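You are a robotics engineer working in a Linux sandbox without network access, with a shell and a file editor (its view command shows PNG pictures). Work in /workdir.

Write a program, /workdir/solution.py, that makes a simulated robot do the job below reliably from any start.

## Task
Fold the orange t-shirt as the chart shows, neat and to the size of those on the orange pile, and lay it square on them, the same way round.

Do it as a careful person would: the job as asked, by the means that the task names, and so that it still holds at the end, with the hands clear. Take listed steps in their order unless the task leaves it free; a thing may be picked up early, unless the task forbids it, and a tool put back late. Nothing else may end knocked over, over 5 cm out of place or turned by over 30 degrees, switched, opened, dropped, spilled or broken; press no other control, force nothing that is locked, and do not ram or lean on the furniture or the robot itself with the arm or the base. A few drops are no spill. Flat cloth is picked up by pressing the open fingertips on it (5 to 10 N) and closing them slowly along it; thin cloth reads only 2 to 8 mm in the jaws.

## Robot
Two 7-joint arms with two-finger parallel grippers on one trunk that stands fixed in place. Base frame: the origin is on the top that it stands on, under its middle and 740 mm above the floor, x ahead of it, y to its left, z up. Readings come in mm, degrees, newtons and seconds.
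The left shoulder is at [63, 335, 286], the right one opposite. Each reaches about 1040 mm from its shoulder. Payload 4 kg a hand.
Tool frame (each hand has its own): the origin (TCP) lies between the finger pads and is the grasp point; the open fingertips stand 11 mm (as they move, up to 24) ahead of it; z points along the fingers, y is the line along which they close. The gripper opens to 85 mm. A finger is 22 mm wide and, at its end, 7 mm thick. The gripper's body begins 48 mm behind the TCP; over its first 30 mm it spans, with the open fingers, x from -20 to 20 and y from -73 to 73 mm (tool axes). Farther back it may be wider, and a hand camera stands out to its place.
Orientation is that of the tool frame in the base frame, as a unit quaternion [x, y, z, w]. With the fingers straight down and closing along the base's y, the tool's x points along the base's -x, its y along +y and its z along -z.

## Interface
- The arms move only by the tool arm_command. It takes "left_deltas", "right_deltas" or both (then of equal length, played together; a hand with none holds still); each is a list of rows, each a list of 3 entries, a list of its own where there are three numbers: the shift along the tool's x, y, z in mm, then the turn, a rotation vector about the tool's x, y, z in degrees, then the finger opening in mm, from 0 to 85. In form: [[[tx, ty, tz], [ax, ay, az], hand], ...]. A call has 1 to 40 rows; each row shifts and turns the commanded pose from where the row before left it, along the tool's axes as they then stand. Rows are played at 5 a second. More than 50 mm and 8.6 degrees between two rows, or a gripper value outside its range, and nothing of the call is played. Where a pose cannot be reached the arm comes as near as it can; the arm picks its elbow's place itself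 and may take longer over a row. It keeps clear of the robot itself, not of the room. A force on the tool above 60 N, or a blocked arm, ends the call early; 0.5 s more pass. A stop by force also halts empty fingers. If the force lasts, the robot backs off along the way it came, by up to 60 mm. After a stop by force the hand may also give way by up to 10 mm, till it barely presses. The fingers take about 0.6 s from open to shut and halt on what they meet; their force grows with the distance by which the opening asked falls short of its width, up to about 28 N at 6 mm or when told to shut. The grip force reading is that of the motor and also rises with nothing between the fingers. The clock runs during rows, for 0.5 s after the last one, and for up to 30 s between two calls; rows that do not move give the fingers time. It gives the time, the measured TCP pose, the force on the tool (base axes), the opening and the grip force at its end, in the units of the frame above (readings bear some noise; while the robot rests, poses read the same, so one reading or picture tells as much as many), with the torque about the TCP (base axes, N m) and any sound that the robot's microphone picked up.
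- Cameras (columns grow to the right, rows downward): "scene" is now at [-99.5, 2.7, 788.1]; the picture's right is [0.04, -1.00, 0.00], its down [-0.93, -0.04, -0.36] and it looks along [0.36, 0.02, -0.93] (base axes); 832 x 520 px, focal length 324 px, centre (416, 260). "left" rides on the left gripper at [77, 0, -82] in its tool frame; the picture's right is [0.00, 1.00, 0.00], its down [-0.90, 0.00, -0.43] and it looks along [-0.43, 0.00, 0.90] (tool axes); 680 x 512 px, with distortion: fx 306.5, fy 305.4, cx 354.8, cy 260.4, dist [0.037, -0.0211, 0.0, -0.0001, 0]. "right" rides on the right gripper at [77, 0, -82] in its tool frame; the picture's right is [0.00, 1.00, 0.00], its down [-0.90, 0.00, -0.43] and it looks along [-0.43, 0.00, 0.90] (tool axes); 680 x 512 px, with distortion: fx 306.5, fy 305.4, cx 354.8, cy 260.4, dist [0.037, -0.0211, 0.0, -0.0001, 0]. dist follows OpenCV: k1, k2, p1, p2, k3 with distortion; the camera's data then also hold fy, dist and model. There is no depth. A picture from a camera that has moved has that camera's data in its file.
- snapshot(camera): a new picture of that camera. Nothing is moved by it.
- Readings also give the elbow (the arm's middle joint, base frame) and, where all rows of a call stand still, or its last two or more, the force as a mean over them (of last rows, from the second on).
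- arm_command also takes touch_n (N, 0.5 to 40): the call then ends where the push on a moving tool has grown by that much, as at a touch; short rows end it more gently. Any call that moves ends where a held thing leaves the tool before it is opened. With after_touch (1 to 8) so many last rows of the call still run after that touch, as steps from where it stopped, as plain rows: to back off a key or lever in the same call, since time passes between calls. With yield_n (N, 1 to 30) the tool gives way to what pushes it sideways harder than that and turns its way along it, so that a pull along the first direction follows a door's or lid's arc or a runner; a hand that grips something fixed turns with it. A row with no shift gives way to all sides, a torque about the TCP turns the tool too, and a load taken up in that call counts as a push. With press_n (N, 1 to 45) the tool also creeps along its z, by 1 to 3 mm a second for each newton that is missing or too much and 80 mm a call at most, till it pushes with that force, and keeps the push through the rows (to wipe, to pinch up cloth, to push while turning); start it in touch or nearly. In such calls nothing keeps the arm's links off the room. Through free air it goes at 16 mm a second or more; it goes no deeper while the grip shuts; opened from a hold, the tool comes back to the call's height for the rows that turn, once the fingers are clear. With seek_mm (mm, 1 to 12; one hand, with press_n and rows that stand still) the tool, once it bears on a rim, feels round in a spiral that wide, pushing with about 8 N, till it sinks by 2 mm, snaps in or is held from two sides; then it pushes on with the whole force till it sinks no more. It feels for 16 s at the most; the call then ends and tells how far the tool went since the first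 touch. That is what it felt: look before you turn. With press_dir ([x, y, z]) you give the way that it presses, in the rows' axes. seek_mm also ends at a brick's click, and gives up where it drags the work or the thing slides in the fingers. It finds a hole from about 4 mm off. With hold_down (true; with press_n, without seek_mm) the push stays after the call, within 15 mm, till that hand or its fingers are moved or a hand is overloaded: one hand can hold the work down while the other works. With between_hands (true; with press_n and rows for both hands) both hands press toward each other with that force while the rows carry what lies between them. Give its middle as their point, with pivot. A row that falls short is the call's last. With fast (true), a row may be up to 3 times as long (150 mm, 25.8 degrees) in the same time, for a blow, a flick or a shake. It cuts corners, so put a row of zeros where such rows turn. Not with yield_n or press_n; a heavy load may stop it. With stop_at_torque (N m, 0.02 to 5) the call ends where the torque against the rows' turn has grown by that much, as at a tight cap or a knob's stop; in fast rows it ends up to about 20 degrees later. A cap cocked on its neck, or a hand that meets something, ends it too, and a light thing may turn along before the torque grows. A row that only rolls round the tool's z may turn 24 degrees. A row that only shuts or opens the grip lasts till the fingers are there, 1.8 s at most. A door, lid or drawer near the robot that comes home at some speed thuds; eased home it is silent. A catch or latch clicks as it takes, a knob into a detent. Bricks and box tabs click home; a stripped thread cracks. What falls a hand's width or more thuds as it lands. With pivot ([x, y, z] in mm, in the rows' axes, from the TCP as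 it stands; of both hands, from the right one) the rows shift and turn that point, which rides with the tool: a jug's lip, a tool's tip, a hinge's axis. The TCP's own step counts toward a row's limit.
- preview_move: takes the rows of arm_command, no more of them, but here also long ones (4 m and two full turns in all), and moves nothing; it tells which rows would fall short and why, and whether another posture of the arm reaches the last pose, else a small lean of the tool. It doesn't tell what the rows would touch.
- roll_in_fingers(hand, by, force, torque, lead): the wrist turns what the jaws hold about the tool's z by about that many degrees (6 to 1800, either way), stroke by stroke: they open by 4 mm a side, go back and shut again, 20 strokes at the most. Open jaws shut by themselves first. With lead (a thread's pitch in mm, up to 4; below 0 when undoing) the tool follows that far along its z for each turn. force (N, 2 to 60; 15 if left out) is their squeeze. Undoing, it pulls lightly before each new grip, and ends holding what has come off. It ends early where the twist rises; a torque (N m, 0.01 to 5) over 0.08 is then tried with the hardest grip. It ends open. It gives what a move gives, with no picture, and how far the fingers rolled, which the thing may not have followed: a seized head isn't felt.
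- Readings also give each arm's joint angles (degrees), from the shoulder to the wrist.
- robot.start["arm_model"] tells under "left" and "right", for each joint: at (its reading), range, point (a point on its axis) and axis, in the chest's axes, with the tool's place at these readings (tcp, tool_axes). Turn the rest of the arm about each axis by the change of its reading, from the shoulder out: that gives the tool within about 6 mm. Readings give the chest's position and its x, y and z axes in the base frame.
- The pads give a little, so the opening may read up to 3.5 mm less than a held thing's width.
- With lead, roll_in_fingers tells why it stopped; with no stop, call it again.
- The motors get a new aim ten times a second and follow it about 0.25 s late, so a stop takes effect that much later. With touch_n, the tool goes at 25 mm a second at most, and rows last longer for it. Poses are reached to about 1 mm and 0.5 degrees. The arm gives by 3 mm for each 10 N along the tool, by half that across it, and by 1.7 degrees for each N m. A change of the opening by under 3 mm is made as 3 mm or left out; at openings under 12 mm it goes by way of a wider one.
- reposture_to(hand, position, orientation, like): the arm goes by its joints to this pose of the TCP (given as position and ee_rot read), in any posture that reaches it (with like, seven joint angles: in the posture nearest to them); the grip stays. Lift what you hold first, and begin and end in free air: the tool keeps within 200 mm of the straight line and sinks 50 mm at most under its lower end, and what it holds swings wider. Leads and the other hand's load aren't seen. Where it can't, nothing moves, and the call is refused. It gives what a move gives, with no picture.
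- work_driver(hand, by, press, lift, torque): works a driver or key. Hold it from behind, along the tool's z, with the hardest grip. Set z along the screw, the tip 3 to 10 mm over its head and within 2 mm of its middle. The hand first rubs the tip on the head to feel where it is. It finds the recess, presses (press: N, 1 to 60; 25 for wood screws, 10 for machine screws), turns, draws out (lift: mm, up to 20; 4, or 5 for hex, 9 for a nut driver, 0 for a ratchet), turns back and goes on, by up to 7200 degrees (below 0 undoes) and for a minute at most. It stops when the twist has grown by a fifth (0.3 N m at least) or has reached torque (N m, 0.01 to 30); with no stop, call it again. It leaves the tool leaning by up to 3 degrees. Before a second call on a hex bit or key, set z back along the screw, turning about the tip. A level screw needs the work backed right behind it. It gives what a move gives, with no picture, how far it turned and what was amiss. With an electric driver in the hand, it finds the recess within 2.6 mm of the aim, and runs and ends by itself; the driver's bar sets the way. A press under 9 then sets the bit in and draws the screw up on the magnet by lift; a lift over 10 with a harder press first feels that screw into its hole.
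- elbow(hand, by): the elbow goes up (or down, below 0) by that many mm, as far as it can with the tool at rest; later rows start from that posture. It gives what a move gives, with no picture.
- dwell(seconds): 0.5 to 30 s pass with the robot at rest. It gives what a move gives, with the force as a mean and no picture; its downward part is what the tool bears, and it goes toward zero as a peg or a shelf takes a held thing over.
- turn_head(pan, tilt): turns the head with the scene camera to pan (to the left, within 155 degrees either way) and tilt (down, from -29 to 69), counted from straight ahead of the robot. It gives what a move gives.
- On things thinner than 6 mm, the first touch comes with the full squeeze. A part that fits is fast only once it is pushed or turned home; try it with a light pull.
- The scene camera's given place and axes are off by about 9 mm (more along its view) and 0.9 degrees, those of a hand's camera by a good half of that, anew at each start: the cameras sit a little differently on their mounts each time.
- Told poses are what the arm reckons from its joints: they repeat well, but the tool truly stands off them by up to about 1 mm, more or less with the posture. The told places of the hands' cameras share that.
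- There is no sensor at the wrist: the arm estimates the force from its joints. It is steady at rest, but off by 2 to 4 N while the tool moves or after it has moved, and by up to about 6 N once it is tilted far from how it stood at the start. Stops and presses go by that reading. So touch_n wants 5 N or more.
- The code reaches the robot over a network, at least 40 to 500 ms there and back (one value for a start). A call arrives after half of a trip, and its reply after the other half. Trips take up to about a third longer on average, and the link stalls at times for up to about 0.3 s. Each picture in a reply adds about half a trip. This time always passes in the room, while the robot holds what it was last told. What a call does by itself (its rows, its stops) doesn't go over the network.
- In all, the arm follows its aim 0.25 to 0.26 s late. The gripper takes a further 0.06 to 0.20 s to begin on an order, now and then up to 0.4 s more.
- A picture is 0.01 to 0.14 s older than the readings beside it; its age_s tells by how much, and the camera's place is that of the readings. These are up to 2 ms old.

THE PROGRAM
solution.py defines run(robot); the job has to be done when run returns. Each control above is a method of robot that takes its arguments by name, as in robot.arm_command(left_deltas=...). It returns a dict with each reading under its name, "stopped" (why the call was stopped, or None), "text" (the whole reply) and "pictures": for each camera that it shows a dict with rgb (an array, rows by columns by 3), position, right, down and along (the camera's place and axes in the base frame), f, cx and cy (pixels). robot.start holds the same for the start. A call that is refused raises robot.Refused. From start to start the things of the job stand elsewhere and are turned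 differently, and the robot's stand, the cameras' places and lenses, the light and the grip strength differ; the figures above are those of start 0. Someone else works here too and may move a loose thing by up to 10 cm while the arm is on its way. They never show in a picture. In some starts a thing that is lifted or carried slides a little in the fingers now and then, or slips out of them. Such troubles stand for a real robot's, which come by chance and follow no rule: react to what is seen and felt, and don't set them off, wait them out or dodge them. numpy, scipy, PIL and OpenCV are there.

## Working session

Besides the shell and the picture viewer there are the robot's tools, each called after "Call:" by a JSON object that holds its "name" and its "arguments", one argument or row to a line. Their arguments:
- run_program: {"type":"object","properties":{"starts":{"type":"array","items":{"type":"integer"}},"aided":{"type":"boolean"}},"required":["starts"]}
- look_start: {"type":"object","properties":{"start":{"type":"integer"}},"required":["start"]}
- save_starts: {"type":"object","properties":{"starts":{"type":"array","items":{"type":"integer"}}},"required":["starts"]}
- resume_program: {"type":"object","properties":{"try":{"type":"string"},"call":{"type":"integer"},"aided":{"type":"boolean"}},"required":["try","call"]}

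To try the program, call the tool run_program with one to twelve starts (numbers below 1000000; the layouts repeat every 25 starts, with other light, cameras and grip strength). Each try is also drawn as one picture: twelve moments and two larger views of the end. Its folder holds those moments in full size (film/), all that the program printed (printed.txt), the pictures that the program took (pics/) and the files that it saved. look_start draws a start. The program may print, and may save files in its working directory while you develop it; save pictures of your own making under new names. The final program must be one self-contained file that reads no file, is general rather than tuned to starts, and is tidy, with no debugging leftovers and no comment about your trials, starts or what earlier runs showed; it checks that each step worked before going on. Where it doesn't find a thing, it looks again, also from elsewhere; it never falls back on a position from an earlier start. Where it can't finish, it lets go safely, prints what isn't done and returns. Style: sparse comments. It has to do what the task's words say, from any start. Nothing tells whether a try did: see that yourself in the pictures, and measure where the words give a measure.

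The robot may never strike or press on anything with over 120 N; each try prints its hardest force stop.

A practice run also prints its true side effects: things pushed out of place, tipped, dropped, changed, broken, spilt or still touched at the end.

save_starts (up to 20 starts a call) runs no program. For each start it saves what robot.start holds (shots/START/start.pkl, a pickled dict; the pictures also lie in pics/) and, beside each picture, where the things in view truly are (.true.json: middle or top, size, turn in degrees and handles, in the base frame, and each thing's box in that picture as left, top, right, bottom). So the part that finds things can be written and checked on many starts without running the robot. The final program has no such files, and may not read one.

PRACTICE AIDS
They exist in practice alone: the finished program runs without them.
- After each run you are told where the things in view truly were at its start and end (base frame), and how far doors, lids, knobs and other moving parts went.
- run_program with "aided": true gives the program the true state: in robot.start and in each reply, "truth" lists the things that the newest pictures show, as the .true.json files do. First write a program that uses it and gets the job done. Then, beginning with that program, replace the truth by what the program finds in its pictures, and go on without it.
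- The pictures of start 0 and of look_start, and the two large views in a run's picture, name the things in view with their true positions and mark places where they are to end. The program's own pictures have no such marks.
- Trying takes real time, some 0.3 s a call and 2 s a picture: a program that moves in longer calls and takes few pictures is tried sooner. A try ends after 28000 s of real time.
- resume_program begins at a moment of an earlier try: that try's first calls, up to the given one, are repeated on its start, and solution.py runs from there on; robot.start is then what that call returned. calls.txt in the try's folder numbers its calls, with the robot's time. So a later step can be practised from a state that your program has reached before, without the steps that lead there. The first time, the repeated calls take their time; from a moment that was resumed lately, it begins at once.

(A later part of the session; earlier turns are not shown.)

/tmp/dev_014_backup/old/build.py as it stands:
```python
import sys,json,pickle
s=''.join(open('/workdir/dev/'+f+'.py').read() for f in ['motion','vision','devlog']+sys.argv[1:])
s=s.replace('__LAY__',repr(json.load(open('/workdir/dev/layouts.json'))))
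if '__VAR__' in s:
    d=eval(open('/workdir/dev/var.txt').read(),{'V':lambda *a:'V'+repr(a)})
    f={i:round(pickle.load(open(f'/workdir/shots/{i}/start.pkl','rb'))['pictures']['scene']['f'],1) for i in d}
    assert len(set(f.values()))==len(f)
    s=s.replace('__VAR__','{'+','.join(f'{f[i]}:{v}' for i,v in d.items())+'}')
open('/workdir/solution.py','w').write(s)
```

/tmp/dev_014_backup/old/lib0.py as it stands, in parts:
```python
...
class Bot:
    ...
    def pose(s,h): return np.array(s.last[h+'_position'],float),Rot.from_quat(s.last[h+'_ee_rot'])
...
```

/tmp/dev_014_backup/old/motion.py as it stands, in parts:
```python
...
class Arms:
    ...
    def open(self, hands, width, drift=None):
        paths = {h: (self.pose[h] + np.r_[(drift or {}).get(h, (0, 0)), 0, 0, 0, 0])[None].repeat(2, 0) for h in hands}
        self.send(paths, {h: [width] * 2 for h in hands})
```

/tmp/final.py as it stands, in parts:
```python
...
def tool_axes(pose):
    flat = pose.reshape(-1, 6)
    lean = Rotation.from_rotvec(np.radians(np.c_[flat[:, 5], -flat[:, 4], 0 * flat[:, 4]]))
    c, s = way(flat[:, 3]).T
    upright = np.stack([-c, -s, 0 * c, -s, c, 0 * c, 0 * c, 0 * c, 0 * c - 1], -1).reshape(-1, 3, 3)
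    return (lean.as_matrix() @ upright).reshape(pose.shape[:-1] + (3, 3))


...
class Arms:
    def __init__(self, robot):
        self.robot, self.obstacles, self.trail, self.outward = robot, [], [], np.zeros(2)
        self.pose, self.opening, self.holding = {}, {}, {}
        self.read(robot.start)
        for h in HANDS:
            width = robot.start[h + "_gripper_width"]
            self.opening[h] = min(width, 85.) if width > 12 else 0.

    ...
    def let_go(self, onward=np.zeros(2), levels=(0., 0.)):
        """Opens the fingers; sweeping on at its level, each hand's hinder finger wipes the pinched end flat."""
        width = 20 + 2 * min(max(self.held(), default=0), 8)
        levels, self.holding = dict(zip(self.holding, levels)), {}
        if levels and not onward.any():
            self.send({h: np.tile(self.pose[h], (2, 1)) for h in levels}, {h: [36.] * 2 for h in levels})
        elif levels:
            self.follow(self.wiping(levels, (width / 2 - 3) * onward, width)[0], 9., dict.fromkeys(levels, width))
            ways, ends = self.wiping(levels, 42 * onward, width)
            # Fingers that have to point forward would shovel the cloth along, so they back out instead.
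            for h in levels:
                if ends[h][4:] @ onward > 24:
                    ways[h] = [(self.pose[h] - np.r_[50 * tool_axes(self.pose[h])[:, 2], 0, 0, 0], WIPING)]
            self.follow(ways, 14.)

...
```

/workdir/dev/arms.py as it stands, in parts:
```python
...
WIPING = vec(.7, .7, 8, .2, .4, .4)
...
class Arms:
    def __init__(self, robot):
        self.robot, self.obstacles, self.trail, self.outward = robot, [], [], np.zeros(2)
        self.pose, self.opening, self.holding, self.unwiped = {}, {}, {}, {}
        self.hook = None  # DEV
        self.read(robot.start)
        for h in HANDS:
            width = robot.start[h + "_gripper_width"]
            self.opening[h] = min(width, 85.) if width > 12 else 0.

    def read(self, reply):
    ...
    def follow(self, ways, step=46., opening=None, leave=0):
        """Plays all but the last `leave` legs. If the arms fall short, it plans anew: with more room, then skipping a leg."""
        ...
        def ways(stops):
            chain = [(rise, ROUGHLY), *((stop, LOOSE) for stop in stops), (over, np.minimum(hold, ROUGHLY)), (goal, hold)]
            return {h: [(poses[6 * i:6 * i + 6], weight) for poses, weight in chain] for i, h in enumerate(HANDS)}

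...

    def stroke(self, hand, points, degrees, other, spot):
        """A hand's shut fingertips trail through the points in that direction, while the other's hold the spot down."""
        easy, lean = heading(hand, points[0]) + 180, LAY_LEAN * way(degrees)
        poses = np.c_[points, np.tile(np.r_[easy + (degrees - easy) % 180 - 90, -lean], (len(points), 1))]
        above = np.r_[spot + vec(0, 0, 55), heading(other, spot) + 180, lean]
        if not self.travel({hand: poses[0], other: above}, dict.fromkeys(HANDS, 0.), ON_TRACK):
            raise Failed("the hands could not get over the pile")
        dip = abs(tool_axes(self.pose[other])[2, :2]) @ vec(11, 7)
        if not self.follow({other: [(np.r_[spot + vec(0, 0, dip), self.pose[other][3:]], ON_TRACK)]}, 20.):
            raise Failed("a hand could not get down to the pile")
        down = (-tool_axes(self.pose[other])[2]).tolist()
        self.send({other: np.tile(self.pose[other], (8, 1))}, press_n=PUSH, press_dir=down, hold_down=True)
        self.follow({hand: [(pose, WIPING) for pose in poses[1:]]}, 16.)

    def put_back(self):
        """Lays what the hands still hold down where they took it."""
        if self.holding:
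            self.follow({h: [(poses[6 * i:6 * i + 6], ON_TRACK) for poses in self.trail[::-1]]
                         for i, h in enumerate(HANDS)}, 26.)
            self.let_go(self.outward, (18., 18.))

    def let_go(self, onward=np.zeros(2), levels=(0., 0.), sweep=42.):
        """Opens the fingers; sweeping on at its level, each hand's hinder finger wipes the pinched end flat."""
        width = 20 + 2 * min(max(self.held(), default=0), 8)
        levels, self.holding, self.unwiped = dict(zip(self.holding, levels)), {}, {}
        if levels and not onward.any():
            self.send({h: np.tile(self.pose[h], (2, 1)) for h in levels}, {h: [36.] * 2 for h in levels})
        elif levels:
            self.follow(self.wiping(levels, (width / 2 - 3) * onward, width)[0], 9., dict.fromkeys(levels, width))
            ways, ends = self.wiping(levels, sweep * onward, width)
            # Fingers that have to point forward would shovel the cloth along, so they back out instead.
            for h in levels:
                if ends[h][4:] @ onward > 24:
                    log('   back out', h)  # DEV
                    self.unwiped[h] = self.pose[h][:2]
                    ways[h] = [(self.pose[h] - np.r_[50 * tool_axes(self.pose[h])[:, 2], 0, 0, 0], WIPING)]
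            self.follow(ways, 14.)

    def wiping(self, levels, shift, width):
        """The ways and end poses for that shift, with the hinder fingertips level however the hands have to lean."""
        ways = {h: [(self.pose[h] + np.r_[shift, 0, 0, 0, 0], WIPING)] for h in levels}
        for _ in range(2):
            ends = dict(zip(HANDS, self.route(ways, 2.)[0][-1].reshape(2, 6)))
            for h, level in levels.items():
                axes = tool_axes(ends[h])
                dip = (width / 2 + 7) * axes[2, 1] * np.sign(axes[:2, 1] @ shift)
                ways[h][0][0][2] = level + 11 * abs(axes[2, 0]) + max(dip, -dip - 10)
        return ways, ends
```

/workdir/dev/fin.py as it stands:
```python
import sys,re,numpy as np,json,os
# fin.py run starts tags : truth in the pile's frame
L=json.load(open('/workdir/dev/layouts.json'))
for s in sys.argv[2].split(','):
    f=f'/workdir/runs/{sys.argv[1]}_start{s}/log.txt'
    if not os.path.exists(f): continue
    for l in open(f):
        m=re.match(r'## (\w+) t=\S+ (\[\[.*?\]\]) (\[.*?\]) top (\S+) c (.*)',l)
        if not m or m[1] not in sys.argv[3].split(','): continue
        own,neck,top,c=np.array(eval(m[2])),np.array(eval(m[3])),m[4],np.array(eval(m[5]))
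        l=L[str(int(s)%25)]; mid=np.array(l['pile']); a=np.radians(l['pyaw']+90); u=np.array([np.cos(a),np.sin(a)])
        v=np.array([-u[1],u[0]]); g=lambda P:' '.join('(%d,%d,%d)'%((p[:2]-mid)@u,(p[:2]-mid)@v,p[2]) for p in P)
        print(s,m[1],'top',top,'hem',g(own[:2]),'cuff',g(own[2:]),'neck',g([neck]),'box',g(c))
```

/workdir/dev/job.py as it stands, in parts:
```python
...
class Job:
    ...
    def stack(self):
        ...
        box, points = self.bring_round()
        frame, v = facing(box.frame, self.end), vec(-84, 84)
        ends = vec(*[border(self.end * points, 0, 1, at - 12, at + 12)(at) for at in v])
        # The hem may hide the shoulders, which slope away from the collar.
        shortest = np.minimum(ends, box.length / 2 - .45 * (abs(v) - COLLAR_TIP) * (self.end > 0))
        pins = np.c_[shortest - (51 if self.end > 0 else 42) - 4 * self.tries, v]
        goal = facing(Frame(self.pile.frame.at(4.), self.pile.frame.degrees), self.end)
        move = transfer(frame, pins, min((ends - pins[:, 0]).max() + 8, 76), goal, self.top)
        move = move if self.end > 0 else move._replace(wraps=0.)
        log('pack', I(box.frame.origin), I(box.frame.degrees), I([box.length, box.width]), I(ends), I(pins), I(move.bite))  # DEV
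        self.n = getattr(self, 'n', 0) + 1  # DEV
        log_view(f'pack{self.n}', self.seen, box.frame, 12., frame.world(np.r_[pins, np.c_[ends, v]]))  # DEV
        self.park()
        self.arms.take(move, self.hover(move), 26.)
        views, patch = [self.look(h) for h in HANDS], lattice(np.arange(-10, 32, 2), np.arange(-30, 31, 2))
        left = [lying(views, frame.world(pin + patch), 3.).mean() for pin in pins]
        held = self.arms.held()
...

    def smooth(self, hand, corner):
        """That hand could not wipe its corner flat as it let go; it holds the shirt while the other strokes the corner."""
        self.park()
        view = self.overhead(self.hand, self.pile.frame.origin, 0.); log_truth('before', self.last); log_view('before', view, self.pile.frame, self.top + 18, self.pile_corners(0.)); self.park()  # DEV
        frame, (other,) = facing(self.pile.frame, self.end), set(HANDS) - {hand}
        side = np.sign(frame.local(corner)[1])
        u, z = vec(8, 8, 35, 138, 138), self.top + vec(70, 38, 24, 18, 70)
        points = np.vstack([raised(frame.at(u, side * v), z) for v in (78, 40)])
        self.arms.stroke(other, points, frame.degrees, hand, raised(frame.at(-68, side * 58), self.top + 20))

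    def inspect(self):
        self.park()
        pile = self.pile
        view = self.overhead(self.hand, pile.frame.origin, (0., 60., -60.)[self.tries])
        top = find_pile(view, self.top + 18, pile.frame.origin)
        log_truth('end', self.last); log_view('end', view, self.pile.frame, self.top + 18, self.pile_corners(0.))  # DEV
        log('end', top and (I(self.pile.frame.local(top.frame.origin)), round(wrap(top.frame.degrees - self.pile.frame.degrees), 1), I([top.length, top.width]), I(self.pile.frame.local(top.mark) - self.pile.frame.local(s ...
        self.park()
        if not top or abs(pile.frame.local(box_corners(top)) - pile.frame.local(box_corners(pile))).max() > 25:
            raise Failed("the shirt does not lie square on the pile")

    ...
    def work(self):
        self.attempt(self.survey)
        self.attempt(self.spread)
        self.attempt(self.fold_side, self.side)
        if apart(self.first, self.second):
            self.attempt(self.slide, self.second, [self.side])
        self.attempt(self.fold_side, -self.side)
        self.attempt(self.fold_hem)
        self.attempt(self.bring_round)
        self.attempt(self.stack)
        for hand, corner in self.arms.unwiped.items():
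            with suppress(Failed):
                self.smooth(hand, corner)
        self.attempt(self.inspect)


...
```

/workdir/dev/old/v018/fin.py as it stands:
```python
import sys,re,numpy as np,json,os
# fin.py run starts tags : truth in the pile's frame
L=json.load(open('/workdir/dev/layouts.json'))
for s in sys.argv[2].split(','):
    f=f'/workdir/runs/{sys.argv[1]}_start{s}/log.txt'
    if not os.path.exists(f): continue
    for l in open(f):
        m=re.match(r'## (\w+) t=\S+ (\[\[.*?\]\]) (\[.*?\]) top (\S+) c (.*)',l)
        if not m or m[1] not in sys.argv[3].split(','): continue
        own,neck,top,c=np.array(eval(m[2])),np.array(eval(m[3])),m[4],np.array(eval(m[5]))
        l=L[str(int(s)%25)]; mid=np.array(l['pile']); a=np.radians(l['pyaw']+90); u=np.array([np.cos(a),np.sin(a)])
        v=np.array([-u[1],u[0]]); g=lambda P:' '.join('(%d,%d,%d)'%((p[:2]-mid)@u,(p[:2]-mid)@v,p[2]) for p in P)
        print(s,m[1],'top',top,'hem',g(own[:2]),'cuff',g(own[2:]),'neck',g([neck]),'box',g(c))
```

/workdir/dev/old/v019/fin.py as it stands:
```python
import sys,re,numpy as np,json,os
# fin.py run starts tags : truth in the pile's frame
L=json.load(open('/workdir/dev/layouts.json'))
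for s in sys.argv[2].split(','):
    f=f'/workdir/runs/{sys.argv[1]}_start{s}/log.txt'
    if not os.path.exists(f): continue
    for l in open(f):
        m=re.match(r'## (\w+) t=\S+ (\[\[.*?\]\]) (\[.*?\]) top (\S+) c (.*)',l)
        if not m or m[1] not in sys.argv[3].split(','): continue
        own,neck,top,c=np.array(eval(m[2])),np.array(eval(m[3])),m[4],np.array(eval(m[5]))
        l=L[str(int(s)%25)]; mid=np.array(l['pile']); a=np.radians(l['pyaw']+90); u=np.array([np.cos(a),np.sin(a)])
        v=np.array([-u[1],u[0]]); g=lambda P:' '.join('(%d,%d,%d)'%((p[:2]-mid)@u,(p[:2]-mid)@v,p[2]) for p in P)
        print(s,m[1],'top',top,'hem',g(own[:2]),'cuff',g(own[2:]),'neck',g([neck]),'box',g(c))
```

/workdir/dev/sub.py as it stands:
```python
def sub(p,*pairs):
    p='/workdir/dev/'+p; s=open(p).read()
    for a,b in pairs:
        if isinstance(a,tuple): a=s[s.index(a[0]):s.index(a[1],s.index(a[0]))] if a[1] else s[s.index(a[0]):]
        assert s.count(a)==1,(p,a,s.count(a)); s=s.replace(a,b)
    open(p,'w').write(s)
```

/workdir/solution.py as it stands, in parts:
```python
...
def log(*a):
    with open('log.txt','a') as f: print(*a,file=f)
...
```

View /workdir/pics/t.png

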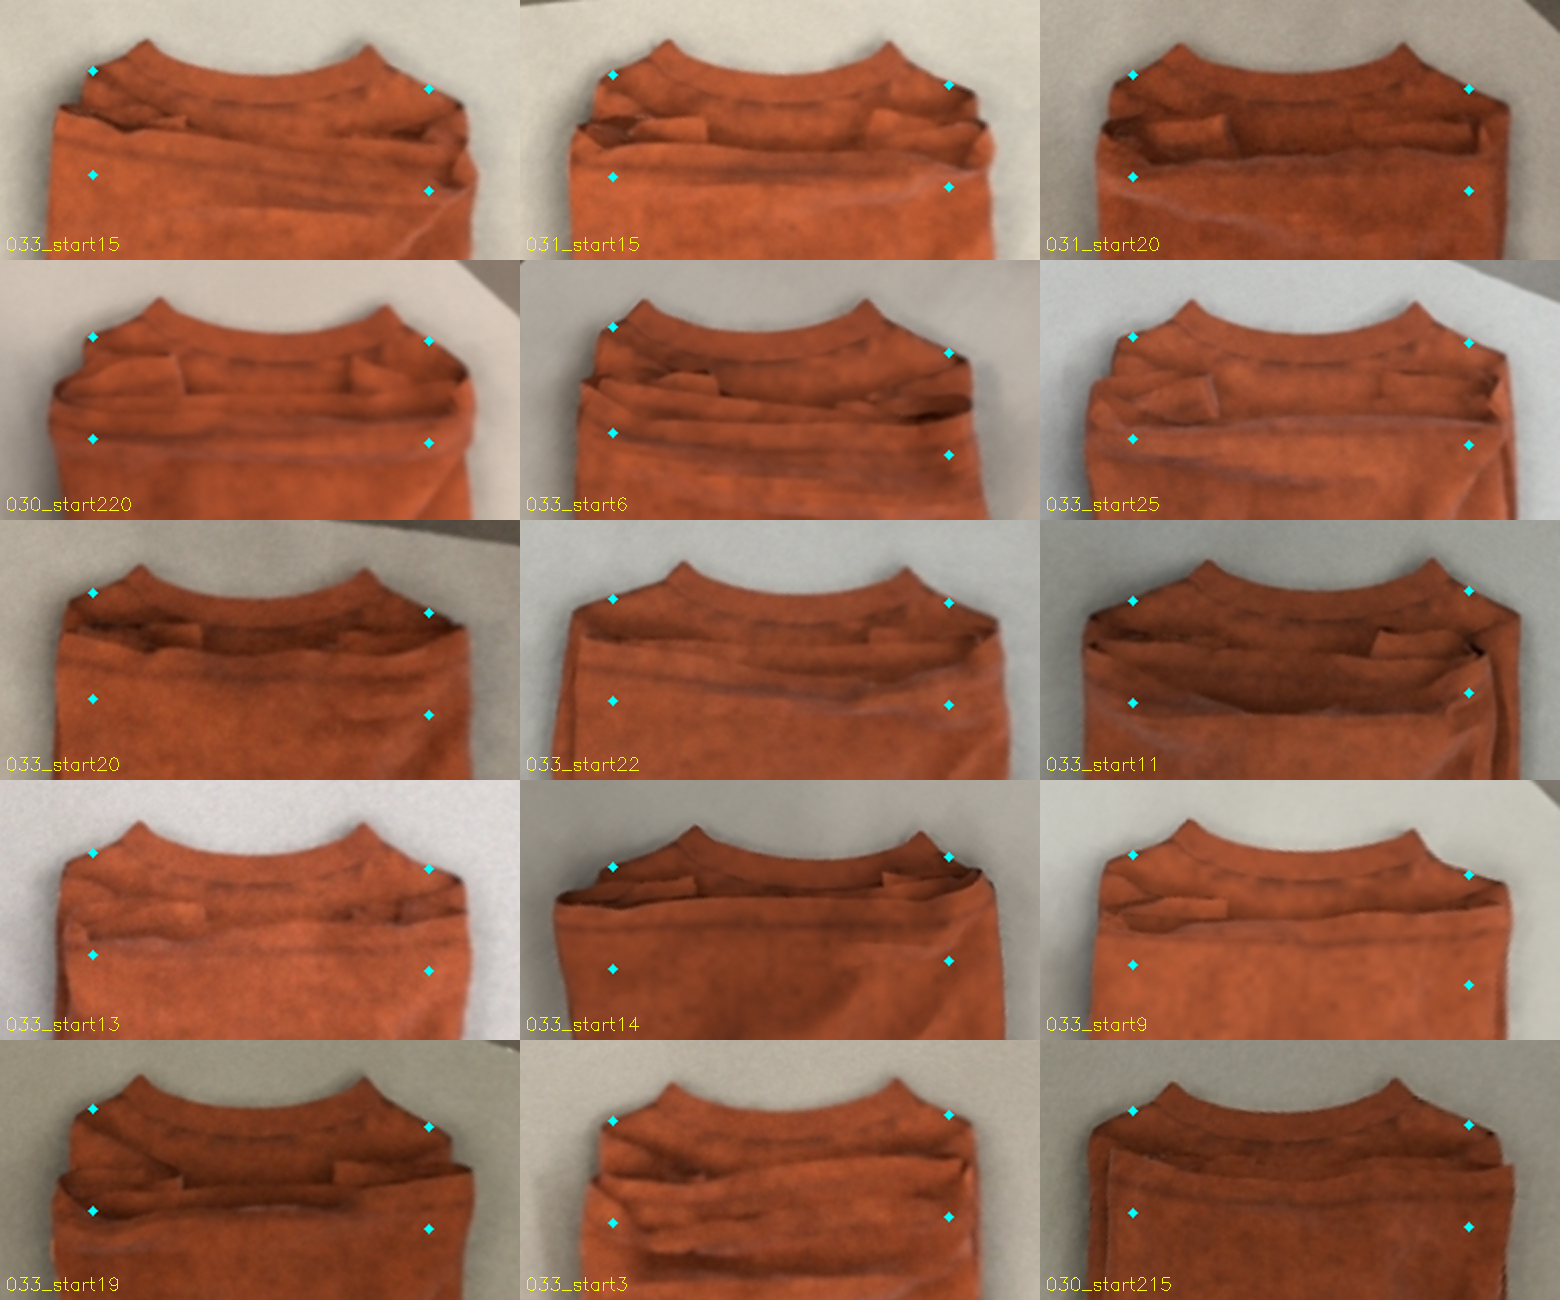

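```bash
cd /workdir; ls -la dev/old; grep -h "^VAR" runs/0[12]*/log.txt | sort | uniq -c | sort -rn | cut -c1-170 | head -50; for f in dev/old/v02[4-9].py; do echo $f; awk '/def let_go/,/^$/' $f | tail -14; done 2>/dev/null | head -90
```

```text
total 408
drwxr-xr-x 9 agent agent  4096 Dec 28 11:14 .
drwxr-xr-x 3 agent agent  4096 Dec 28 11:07 ..
-rw-r--r-- 1 agent agent   565 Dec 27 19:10 build.py
-rw-r--r-- 1 agent agent  1645 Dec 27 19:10 devlog.py
-rw-r--r-- 1 agent agent   444 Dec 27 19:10 dry.py
-rw-r--r-- 1 agent agent   773 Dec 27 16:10 e1.py
-rw-r--r-- 1 agent agent  1614 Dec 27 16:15 e2.py
-rw-r--r-- 1 agent agent  1448 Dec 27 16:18 e3.py
-rw-r--r-- 1 agent agent   649 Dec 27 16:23 e4.py
-rw-r--r-- 1 agent agent  1998 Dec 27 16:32 e5.py
-rw-r--r-- 1 agent agent  1612 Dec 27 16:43 edges.py
-rw-r--r-- 1 agent agent  4764 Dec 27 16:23 lib0.py
-rw-r--r-- 1 agent agent   499 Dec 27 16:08 maps.py
-rw-r--r-- 1 agent agent 16540 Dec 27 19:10 motion.py
-rw-r--r-- 1 agent agent   954 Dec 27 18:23 t.py
drwxr-xr-x 3 agent agent  4096 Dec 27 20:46 v014
drwxr-xr-x 2 agent agent  4096 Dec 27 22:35 v017
drwxr-xr-x 2 agent agent  4096 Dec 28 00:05 v018
drwxr-xr-x 2 agent agent  4096 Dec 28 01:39 v019
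drwxr-xr-x 2 agent agent  4096 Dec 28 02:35 v022
drwxr-xr-x 2 agent agent  4096 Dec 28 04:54 v025
drwxr-xr-x 2 agent agent  4096 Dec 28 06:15 v026b
-rw-r--r-- 1 agent agent 83029 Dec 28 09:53 v030.py
-rw-r--r-- 1 agent agent 86212 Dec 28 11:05 v031.py
-rw-r--r-- 1 agent agent 86991 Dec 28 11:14 v032.py
-rw-r--r-- 1 agent agent  4904 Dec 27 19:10 vision.py
-rw-r--r-- 1 agent agent  1968 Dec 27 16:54 x1.py
-rw-r--r-- 1 agent agent  4619 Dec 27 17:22 x2.py
-rw-r--r-- 1 agent agent  1976 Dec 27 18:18 x3.py
-rw-r--r-- 1 agent agent  5789 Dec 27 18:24 x4.py
-rw-r--r-- 1 agent agent  6152 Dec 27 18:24 xlib.py
     36 VAR {'hem': -16, 'k': (33, 32), 'gather': 42, 'ts': 16.0, 'tv': 84, 'hs': (8.0, 30), 'hin': 20, 'hz': 30, 'taut': 1.04, 'lay': ((218, 190), (123, 125), (38, 60), 
     12 VAR {'hem': -16, 'k': (33, 32), 'gather': 42, 'ts': 16.0, 'tv': 84, 'hs': (8.0, 30), 'hin': 20, 'hz': 30, 'taut': 1.04, 'lay': ((218, 190), (123, 125), (38, 60), 
     10 VAR {'hem': -16, 'k': (33, 32), 'gather': 42, 'ts': 16.0, 'tv': 84, 'hs': (8.0, 30), 'hin': 20, 'hz': 30, 'taut': 1.04, 'lay': ((218, 190), (123, 125), (38, 60), 
      6 VAR {'short': 40, 'gather': 60}
      5 VAR {'short': 30, 'gather': 51}
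      5 VAR {'hem': -33, 'k': (36, 52), 'gather': 36, 'lay': ((218, 190), (123, 125), (38, 60), (-8, 22))}
      5 VAR {'hem': -16, 'k': (38, 66), 'gather': 42, 'ts': 14.0, 'tv': 84, 'hs': (8.0, 30), 'hin': 20, 'lay': ((218, 190), (123, 125), (38, 60), (-4, 22))}
      4 VAR {'hem': -39, 'back': 5, 'zend': 22, 'bite': 50.0, 'dir': 45, 'spot': (18, 18), 'lean': 22, 'sweep': 40}
      4 VAR {'hem': -39, 'back': 0, 'zend': 22, 'bite': 44.0, 'dir': 90, 'spot': (26, 10), 'lean': 22, 'sweep': 40}
      3 VAR {'hem': -39, 'back': 8, 'zend': 22, 'bite': 48.0, 'dir': 0, 'spot': (12, 22), 'lean': 22, 'sweep': 40}
      2 VAR {'run': '019_start9', 'inset': 22, 'us': (50, 385), 'open': 20.0, 'step': 10.0, 'press': 6.0, 'back': 1}
      2 VAR {'hem': -33, 'k': (36, 52), 'gather': 36, 'lay': ((225, 190), (130, 125), (45, 60), (3, 22))}
      2 VAR {'hem': -16, 'k': (38, 66), 'gather': 42, 'ts': 18.0, 'tv': 84, 'hs': (8.0, 30), 'hin': 20, 'lay': ((218, 190), (123, 125), (38, 60), (-4, 22))}
      2 VAR {'hem': -16, 'k': (38, 66), 'gather': 42, 'ts': 14.0, 'tv': 84, 'hs': (0, 25), 'hin': 14, 'lay': ((218, 190), (123, 125), (38, 60), (-4, 22))}
      2 VAR {'hem': -16, 'k': (38, 66), 'gather': 36, 'ts': 14.0, 'tv': 84, 'hs': (8.0, 30), 'hin': 20, 'lay': ((218, 190), (123, 125), (38, 60), (-4, 22))}
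      2 VAR {'hem': -16, 'k': (33, 32), 'gather': 42, 'ts': 16.0, 'tv': 84, 'hs': (8.0, 30), 'hin': 20, 'hz': 30, 'taut': 1.04, 'lay': ((218, 190), (123, 125), (38, 60), 
      1 VAR {'short': 30, 'gather': 42}
      1 VAR {'run': '022_start9', 'moves': ((-20, 0, -4, 4.0), (20, 0, 0, 7.5))}
      1 VAR {'run': '019_start9'}
      1 VAR {'resume': ('027_start180', 'spread()')}
      1 VAR {'hem': -39, 'back': 8, 'zend': 22, 'bite': 48.0, 'dir': 0, 'spot': (12, 22), 'lean': 22, 'sweep': 40, 'run': '014_start2', 'tilt': 18, 'sink': 1, 'press': 7.
      1 VAR {'hem': -39, 'back': 8, 'zend': 22, 'bite': 40.0, 'dir': 0, 'spot': (9, 18), 'lean': 22, 'sweep': 40}
      1 VAR {'hem': -39, 'back': 32, 'zend': 22, 'bite': 44.0, 'dir': 0, 'spot': (36, 22), 'lean': 22, 'sweep': 40, 'run': '014_start2', 'tilt': 12, 'sink': 2, 'press': 8
      1 VAR {'hem': -33, 'k': (36, 52), 'gather': 42, 'lay': ((218, 190), (123, 125), (38, 60), (-8, 22))}
      1 VAR {'hem': -33, 'k': (36, 52), 'gather': 36, 'lay': ((218, 190), (115, 125), (25, 60), (-18, 22))}
      1 VAR {'hem': -24, 'k': (38, 66), 'gather': 42, 'ts': 14.0, 'tv': 84, 'hs': (8.0, 30), 'hin': 20, 'lay': ((218, 190), (123, 125), (38, 60), (-4, 22))}
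      1 VAR {'hem': -22, 'k': (36, 52), 'gather': 36, 'lay': ((225, 190), (130, 125), (45, 60), (3, 22))}
      1 VAR {'hem': -22, 'k': (36, 52), 'gather': 36, 'lay': ((218, 190), (123, 125), (38, 60), (-8, 22))}
      1 VAR {'hem': -22, 'k': (36, 52), 'gather': 36, 'lay': ((218, 190), (115, 125), (25, 60), (-18, 22))}
dev/old/v02[4-9].py
```

```bash
cd /workdir; for f in runs/03[013]_start*/log.txt; do awk '/^STEP/{s=$2} /back out/{print s}' $f; done | sed 's/(.*//' | sort | uniq -c; cat dev/build.py
```

```text
     25 stack
import sys,json,pickle,re
mode=sys.argv[1] if len(sys.argv)>1 else 'dev'
parts=['motion','arms','vision']+(['devlog'] if mode=='dev' else [])+['plan','job']
s=''.join(open('/workdir/dev/'+f+'.py').read() for f in parts)
if mode=='dev':
    env={}; exec(open('/workdir/dev/var.txt').read(),env); d=env['PER']
    f={i:round(pickle.load(open(f'/workdir/shots/{i}/start.pkl','rb'))['pictures']['scene']['f'],2) for i in d}
    assert len(set(f.values()))==len(f)
    s=s.replace('__VAR__',repr(env['BASE'])).replace('__PER__',repr({f[i]:v for i,v in d.items()}))
else:
    s=''.join(l for l in s.splitlines(True) if not l.rstrip().endswith('# DEV'))
    assert 'VAR' not in s and 'log' not in s.replace('np.log','')
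open(sys.argv[2] if len(sys.argv)>2 else '/workdir/solution.py','w').write(s)
```

```bash
cd /workdir; python3 dev/fin.py 031 5 before; for r in 030_start205 031_start5 033_start30; do echo $r; grep -E "^pack|^end" runs/$r/log.txt | head -3; grep -B3 -A1 "back out" runs/$r/log.txt | sed -E 's/r=[0-9]+//; s/F\[[^]]*\]//g; s/ c \[.*//' | cut -c1-170 | tail -7; done; python3 - <<'E'
import cv2,numpy as np
L=[cv2.resize(cv2.imread(f'runs/{r}.png'),None,fx=1.4,fy=1.4,interpolation=cv2.INTER_CUBIC) for r in ('030_start205/o_end','031_start5/o_before','033_start30/o_before','030_start205/o_pack1','031_start5/o_pack1','033_start30/o_pack1')]
cv2.imwrite('pics/t.png',np.vstack([np.hstack(L[:3]),np.hstack(L[3:])]))
E
```

```text
030_start205
pack [234,-116] -131 [256,209] [125,126] [[83,-84],[84,84]] 50
end ('[-4,-3]', -2.4, '[261,222]', '[17,-11]')
t=515.9   | l [274,628,283,111,12,-11] e1/0  w6.8 | r [306,477,281,271,5,34] e2/0  w6.8
t=522.4   | l [52,583,62,114,-2,-5] e1/0  w7.1 | r [87,434,69,251,-39,18] e5/1  w6.8
t=523.4   | l [37,582,58,115,-3,-5] e2/0  w34.1 | r [76,432,72,248,-43,18] e2/0  w34.7
   back out right
t=524.9   | l [-3,574,59,117,-5,-5] e1/0  w34.1 | r [109,417,106,248,-43,18] e1/0  w34.7
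031_start5
033_start30
pack [280,-75] -74 [265,199] [127,128] [[85,-84],[86,84]] 50
end None
end None
   elbow right [61,58] 2.0 [57,87,-32,30,-39,74,-140]
## laid t=0 [[226, 599, 45], [224, 458, 51], [188, 511, 52], [200, 547, 62]] [272, 537, 42] top 88.0
t=566.1   | l [42,590,56,114,-2,4] e1/0  w34.5 | r [88,432,79,87,-65,30] e2/0  w34.5
   back out right
t=568.1   | l [1,582,58,116,-6,3] e1/0  w34.5 | r [128,413,95,87,-53,23] e1/0  w34.5grep: runs/031_start5/log.txt: No such file or directory
grep: runs/031_start5/log.txt: No such file or directory
[ WARN:0@0.027] global loadsave.cpp:275 findDecoder imread_('runs/031_start5/o_before.png'): can't open/read file: check file path/integrity
Traceback (most recent call last):
  File "<stdin>", line 2, in <module>
cv2.error: OpenCV(4.12.0) /io/opencv/modules/imgproc/src/resize.cpp:4208: error: (-215:Assertion failed) !ssize.empty() in function 'resize'
```

View /workdir/pics/t.png

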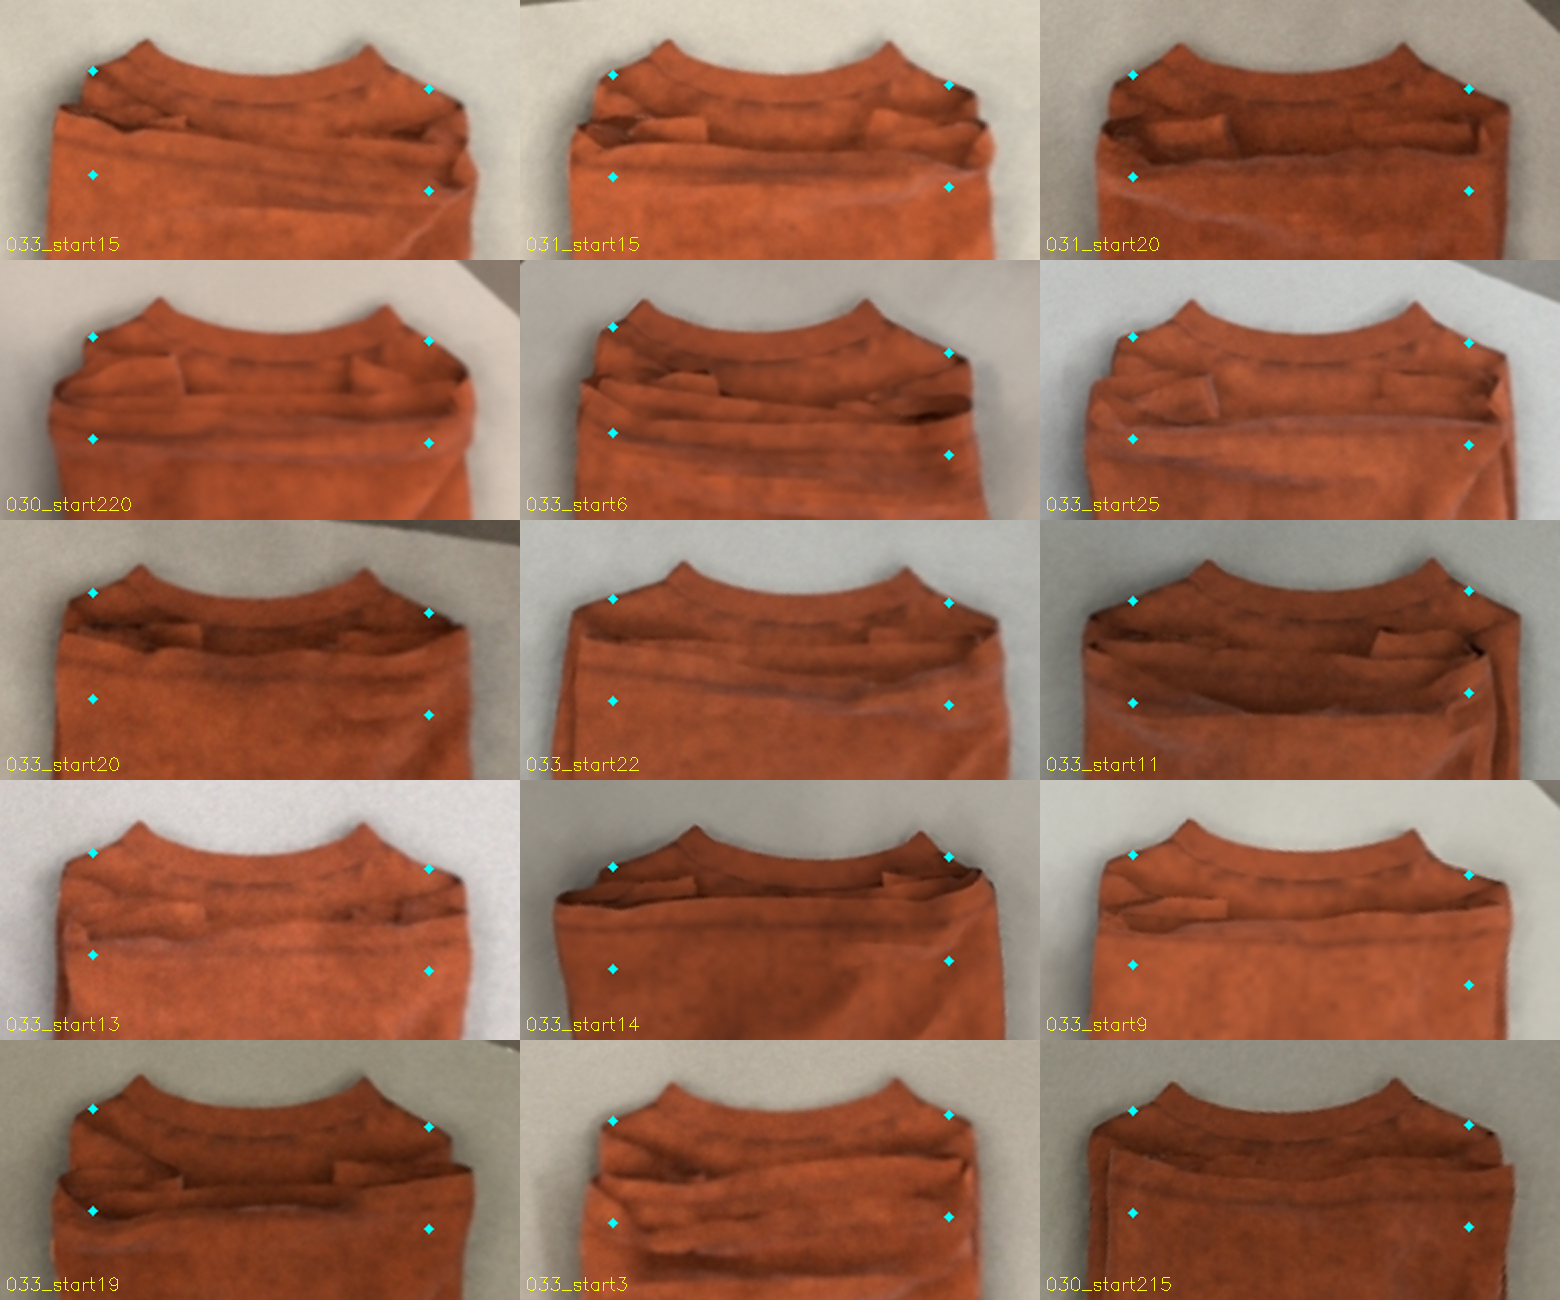

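```bash
cd /workdir; python3 - <<'E'
import cv2,numpy as np
L=[cv2.resize(cv2.imread(f'runs/{r}.png'),None,fx=1.4,fy=1.4,interpolation=cv2.INTER_CUBIC) for r in ('030_start205/o_end','033_start30/o_before','030_start205/o_pack1','033_start30/o_pack1')]
cv2.imwrite('pics/t.png',np.vstack([np.hstack(L[:2]),np.hstack(L[2:])]))
E
grep -A14 "left behind" runs/033_start30/log.txt | sed -E 's/r=[0-9]+//; s/F\[[^]]*\]//g; s/ c \[.*//' | cut -c1-220
```

```text
left behind [0. 0.] [7.5, 7.5]
## up t=0 [[278, -178, 15], [347, -155, 11], [304, -84, 21], [294, -123, 21]] [305, -199, 2] top 123.0
t=542.3   | l [215,-19,282,190,12,-8] e0/0  w7.5 | r [374,-20,282,180,3,-11] e1/0  w7.5
t=545.7   | l [232,309,282,152,8,-8] e1/0  w7.2 | r [357,210,281,142,4,-4] e1/0  w7.5
   elbow left [277,52] 2.9 [3,-26,8,126,-6,73,33]
t=552.0   | l [279,635,284,111,13,-3] e2/0  w7.2 | r [310,479,280,102,15,31] e3/1  w7.2
   elbow left [164,27] 2.5 [71,-8,134,102,-7,69,135]
## hang t=0 [[265, 606, 89], [309, 511, 93], [280, 542, 143], [273, 570, 128]] [312, 566, 51] top 308.0
t=562.5   | l [57,592,60,113,-1,4] e2/1  w7.2 | r [87,434,70,86,-62,29] e1/1  w7.2
   elbow right [61,58] 2.0 [57,87,-32,30,-39,74,-140]
## laid t=0 [[226, 599, 45], [224, 458, 51], [188, 511, 52], [200, 547, 62]] [272, 537, 42] top 88.0
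t=566.1   | l [42,590,56,114,-2,4] e1/0  w34.5 | r [88,432,79,87,-65,30] e2/0  w34.5
   back out right
t=568.1   | l [1,582,58,116,-6,3] e1/0  w34.5 | r [128,413,95,87,-53,23] e1/0  w34.5
t=571.6   | l [186,530,271,159,-3,2] e1/0  w34.5 | r [250,-21,272,120,-27,12] e2/0  w34.5
```

View /workdir/pics/t.png

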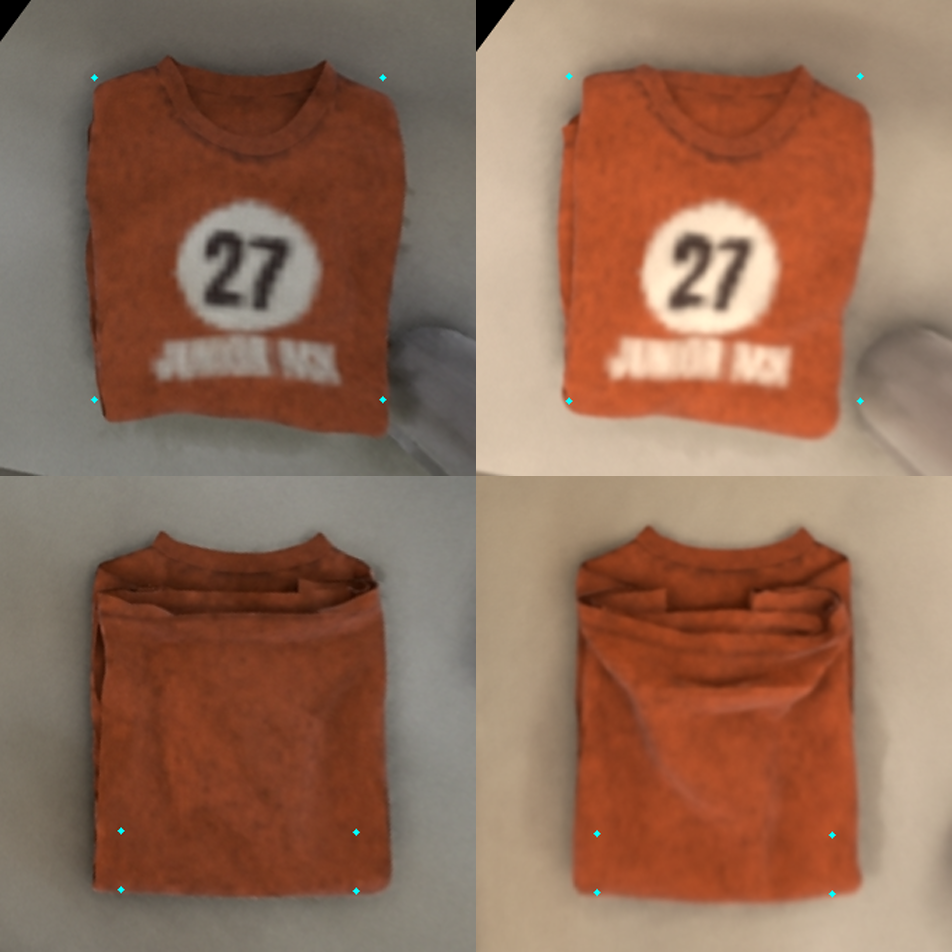

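```bash
cd /workdir; R=$(ls -d runs/02[6-9]_start{5,30,55,105,130,155,180} 2>/dev/null); for r in $R; do echo $r; grep -E "^pack|^end" $r/log.txt | head -3; grep -B3 -A1 "back out" $r/log.txt | sed -E 's/r=[0-9]+//; s/F\[[^]]*\]//g; s/ c \[.*//' | cut -c1-170 | tail -5; done; python3 - $R <<'E'
import cv2,numpy as np,sys,os
L=[]
for r in sys.argv[1:]:
    if os.path.exists(r+'/o_end.png'):
        im=cv2.imread(r+'/o_end.png'); cv2.putText(im,r[5:],(5,20),0,.6,(0,255,255),1); L.append(im)
cv2.imwrite('pics/t.png',np.hstack(L))
E
```

```text
runs/026_start105
runs/026_start130
runs/027_start155
runs/027_start180
runs/028_start180
pack [260,-119] -94 [247,201] [115,121] [[73,-84],[79,84]] 50
end ('[-3,8]', 6.8, '[249,219]', '[10,-6]')
end ('[-6,8]', 6.8, '[244,220]', '[15,-6]')
## laid t=0 [[212, 637, 44], [263, 508, 48], [161, 550, 46], [164, 537, 57]] [262, 564, 43] top 92.0
t=590.7   | l [40,581,57,104,-6,3] e3/1  w36.0 | r [100,426,74,83,-47,20] e2/0  w35.7
   elbow right [63,35] 2.0 [63,78,-18,30,-35,75,-153]
   back out right
t=594.6   | l [-1,573,59,105,-9,1] e0/0  w36.0 | r [136,411,105,83,-47,20] e1/0  w35.7
runs/029_start5
pack [251,-110] -100 [260,206] [128,124] [[86,-84],[82,84]] 50
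end ('[6,14]', 5.9, '[261,220]', '[29,17]')
end ('[1,14]', 6.1, '[252,220]', '[32,16]')
## laid t=0 [[218, 633, 46], [238, 496, 50], [193, 515, 46], [200, 579, 52]] [272, 585, 26] top 92.0
t=544.2   | l [39,591,56,114,-3,5] e2/1  w35.5 | r [91,436,76,90,-51,23] e2/1  w35.2
   elbow right [61,33] 1.8 [63,80,-18,30,-40,75,-144]
   back out right
t=547.6   | l [-3,583,57,116,-6,4] e1/0  w35.5 | r [129,419,103,90,-51,23] e0/0  w35.2
```

View /workdir/pics/t.png

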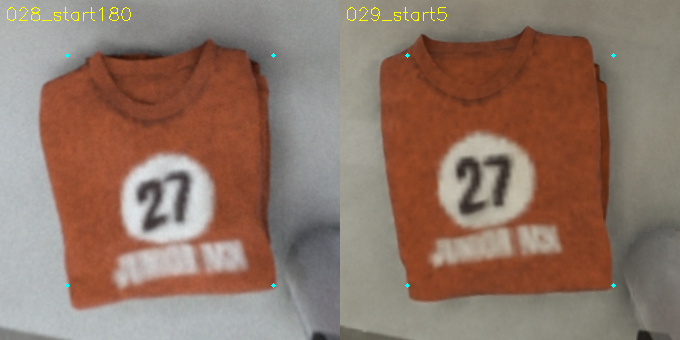

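```bash
cd /workdir; cp solution.py dev/old/v033.py; cat > /tmp/e.py <<'E'
exec(open('/workdir/dev/sub.py').read())
sub('arms.py',
('''        self.pose, self.opening, self.holding, self.unwiped = {}, {}, {}, {}
''','''        self.pose, self.opening, self.holding = {}, {}, {}
'''),
('''        levels, self.holding, self.unwiped = dict(zip(self.holding, levels)), {}, {}
''','''        levels, self.holding = dict(zip(self.holding, levels)), {}
'''),
(('''    def stroke(self''','''    def put_back(self'''),''),
(('''            # Fingers that have to point forward would''','''    def wiping(self'''),
'''            # Fingers that have to point forward would shovel the cloth along: they back out and tip its end over.
            forward = [h for h in levels if ends[h][4:] @ onward > 24]
            for h in forward:
                log('   back out', h)  # DEV
                ways[h] = [(self.pose[h] - np.r_[20 * tool_axes(self.pose[h])[:, 2], 0, 0, 0], WIPING)]
            self.follow(ways, 14.)
            if forward:
                self.follow({h: [(self.pose[h] + np.r_[25 * onward, 55, 0, 0, 0], WIPING)] for h in forward}, 14.)

'''))
sub('job.py',
(('''    def smooth(self''','''    def inspect(self):'''),''),
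('''        for hand, corner in self.arms.unwiped.items():
            with suppress(Failed):
                self.smooth(hand, corner)
''',''),
('move._replace(wraps=0.)','move._replace(wraps=.3)'))
E
python3 /tmp/e.py; python3 dev/build.py; python3 dev/build.py final /tmp/final.py; (FULL=1 bash dev/dry2.sh 15 5 | grep -E -A3 "back out|=====|RETRY|FAIL|Trace" | cut -c1-170 | tail -24) ; python3 -m pyflakes /tmp/final.py; wc /tmp/final.py; awk 'length>140' /tmp/final.py; grep -n -B2 -A2 "def locate_spread" /tmp/final.py; grep -n -P '^\s+$|\s$' /tmp/final.py | head
```

```text
===== 15 166.0 s sim 245
VAR {}
STEP survey() at 0.0
t=3.4 r=0  | l [418,224,394,104,0,0] e0/0 F[0,0,0] w85.0 | r [398,-474,331,82,0,1] e0/0 F[0,0,0] w85.0
--
   back out left
t=233.6 r=166  | l [103,-526,89,113,-15,-31] e0/0 F[0,0,0] w31.0 | r [104,-707,57,113,19,6] e0/0 F[0,0,0] w31.0
t=235.2 r=166  | l [80,-536,144,113,-20,-33] e0/0 F[0,0,0] w31.0
STEP inspect() at 235.20000000000005
--
===== 5 465.6 s sim 246
VAR {}
STEP survey() at 0.0
t=3.4 r=0  | l [370,472,327,279,0,-1] e0/0 F[0,0,0] w85.0 | r [377,-221,362,255,0,0] e0/0 F[0,0,0] w85.0
--
   back out right
t=235.0 r=465  | l [6,582,55,283,15,3] e0/0 F[0,0,0] w31.0 | r [100,430,89,256,-31,16] e0/0 F[0,0,0] w31.0
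t=236.6 r=465  | r [85,430,144,246,-40,19] e0/0 F[0,0,0] w31.0
STEP inspect() at 236.59999999999985
 1489  9504 75557 /tmp/final.py
1295-        return along(loop[(abs(loop[:, 1]) > 42) | (loop[:, 0] > 112)], 2.)
1296-
1297:    def locate_spread(self, side):
1298-        """Finds the shirt anew; gives its outline in its own frame. A failed try may have left that side awry."""
1299-        loop = self.outline()
python3.13: No module named pyflakes
```

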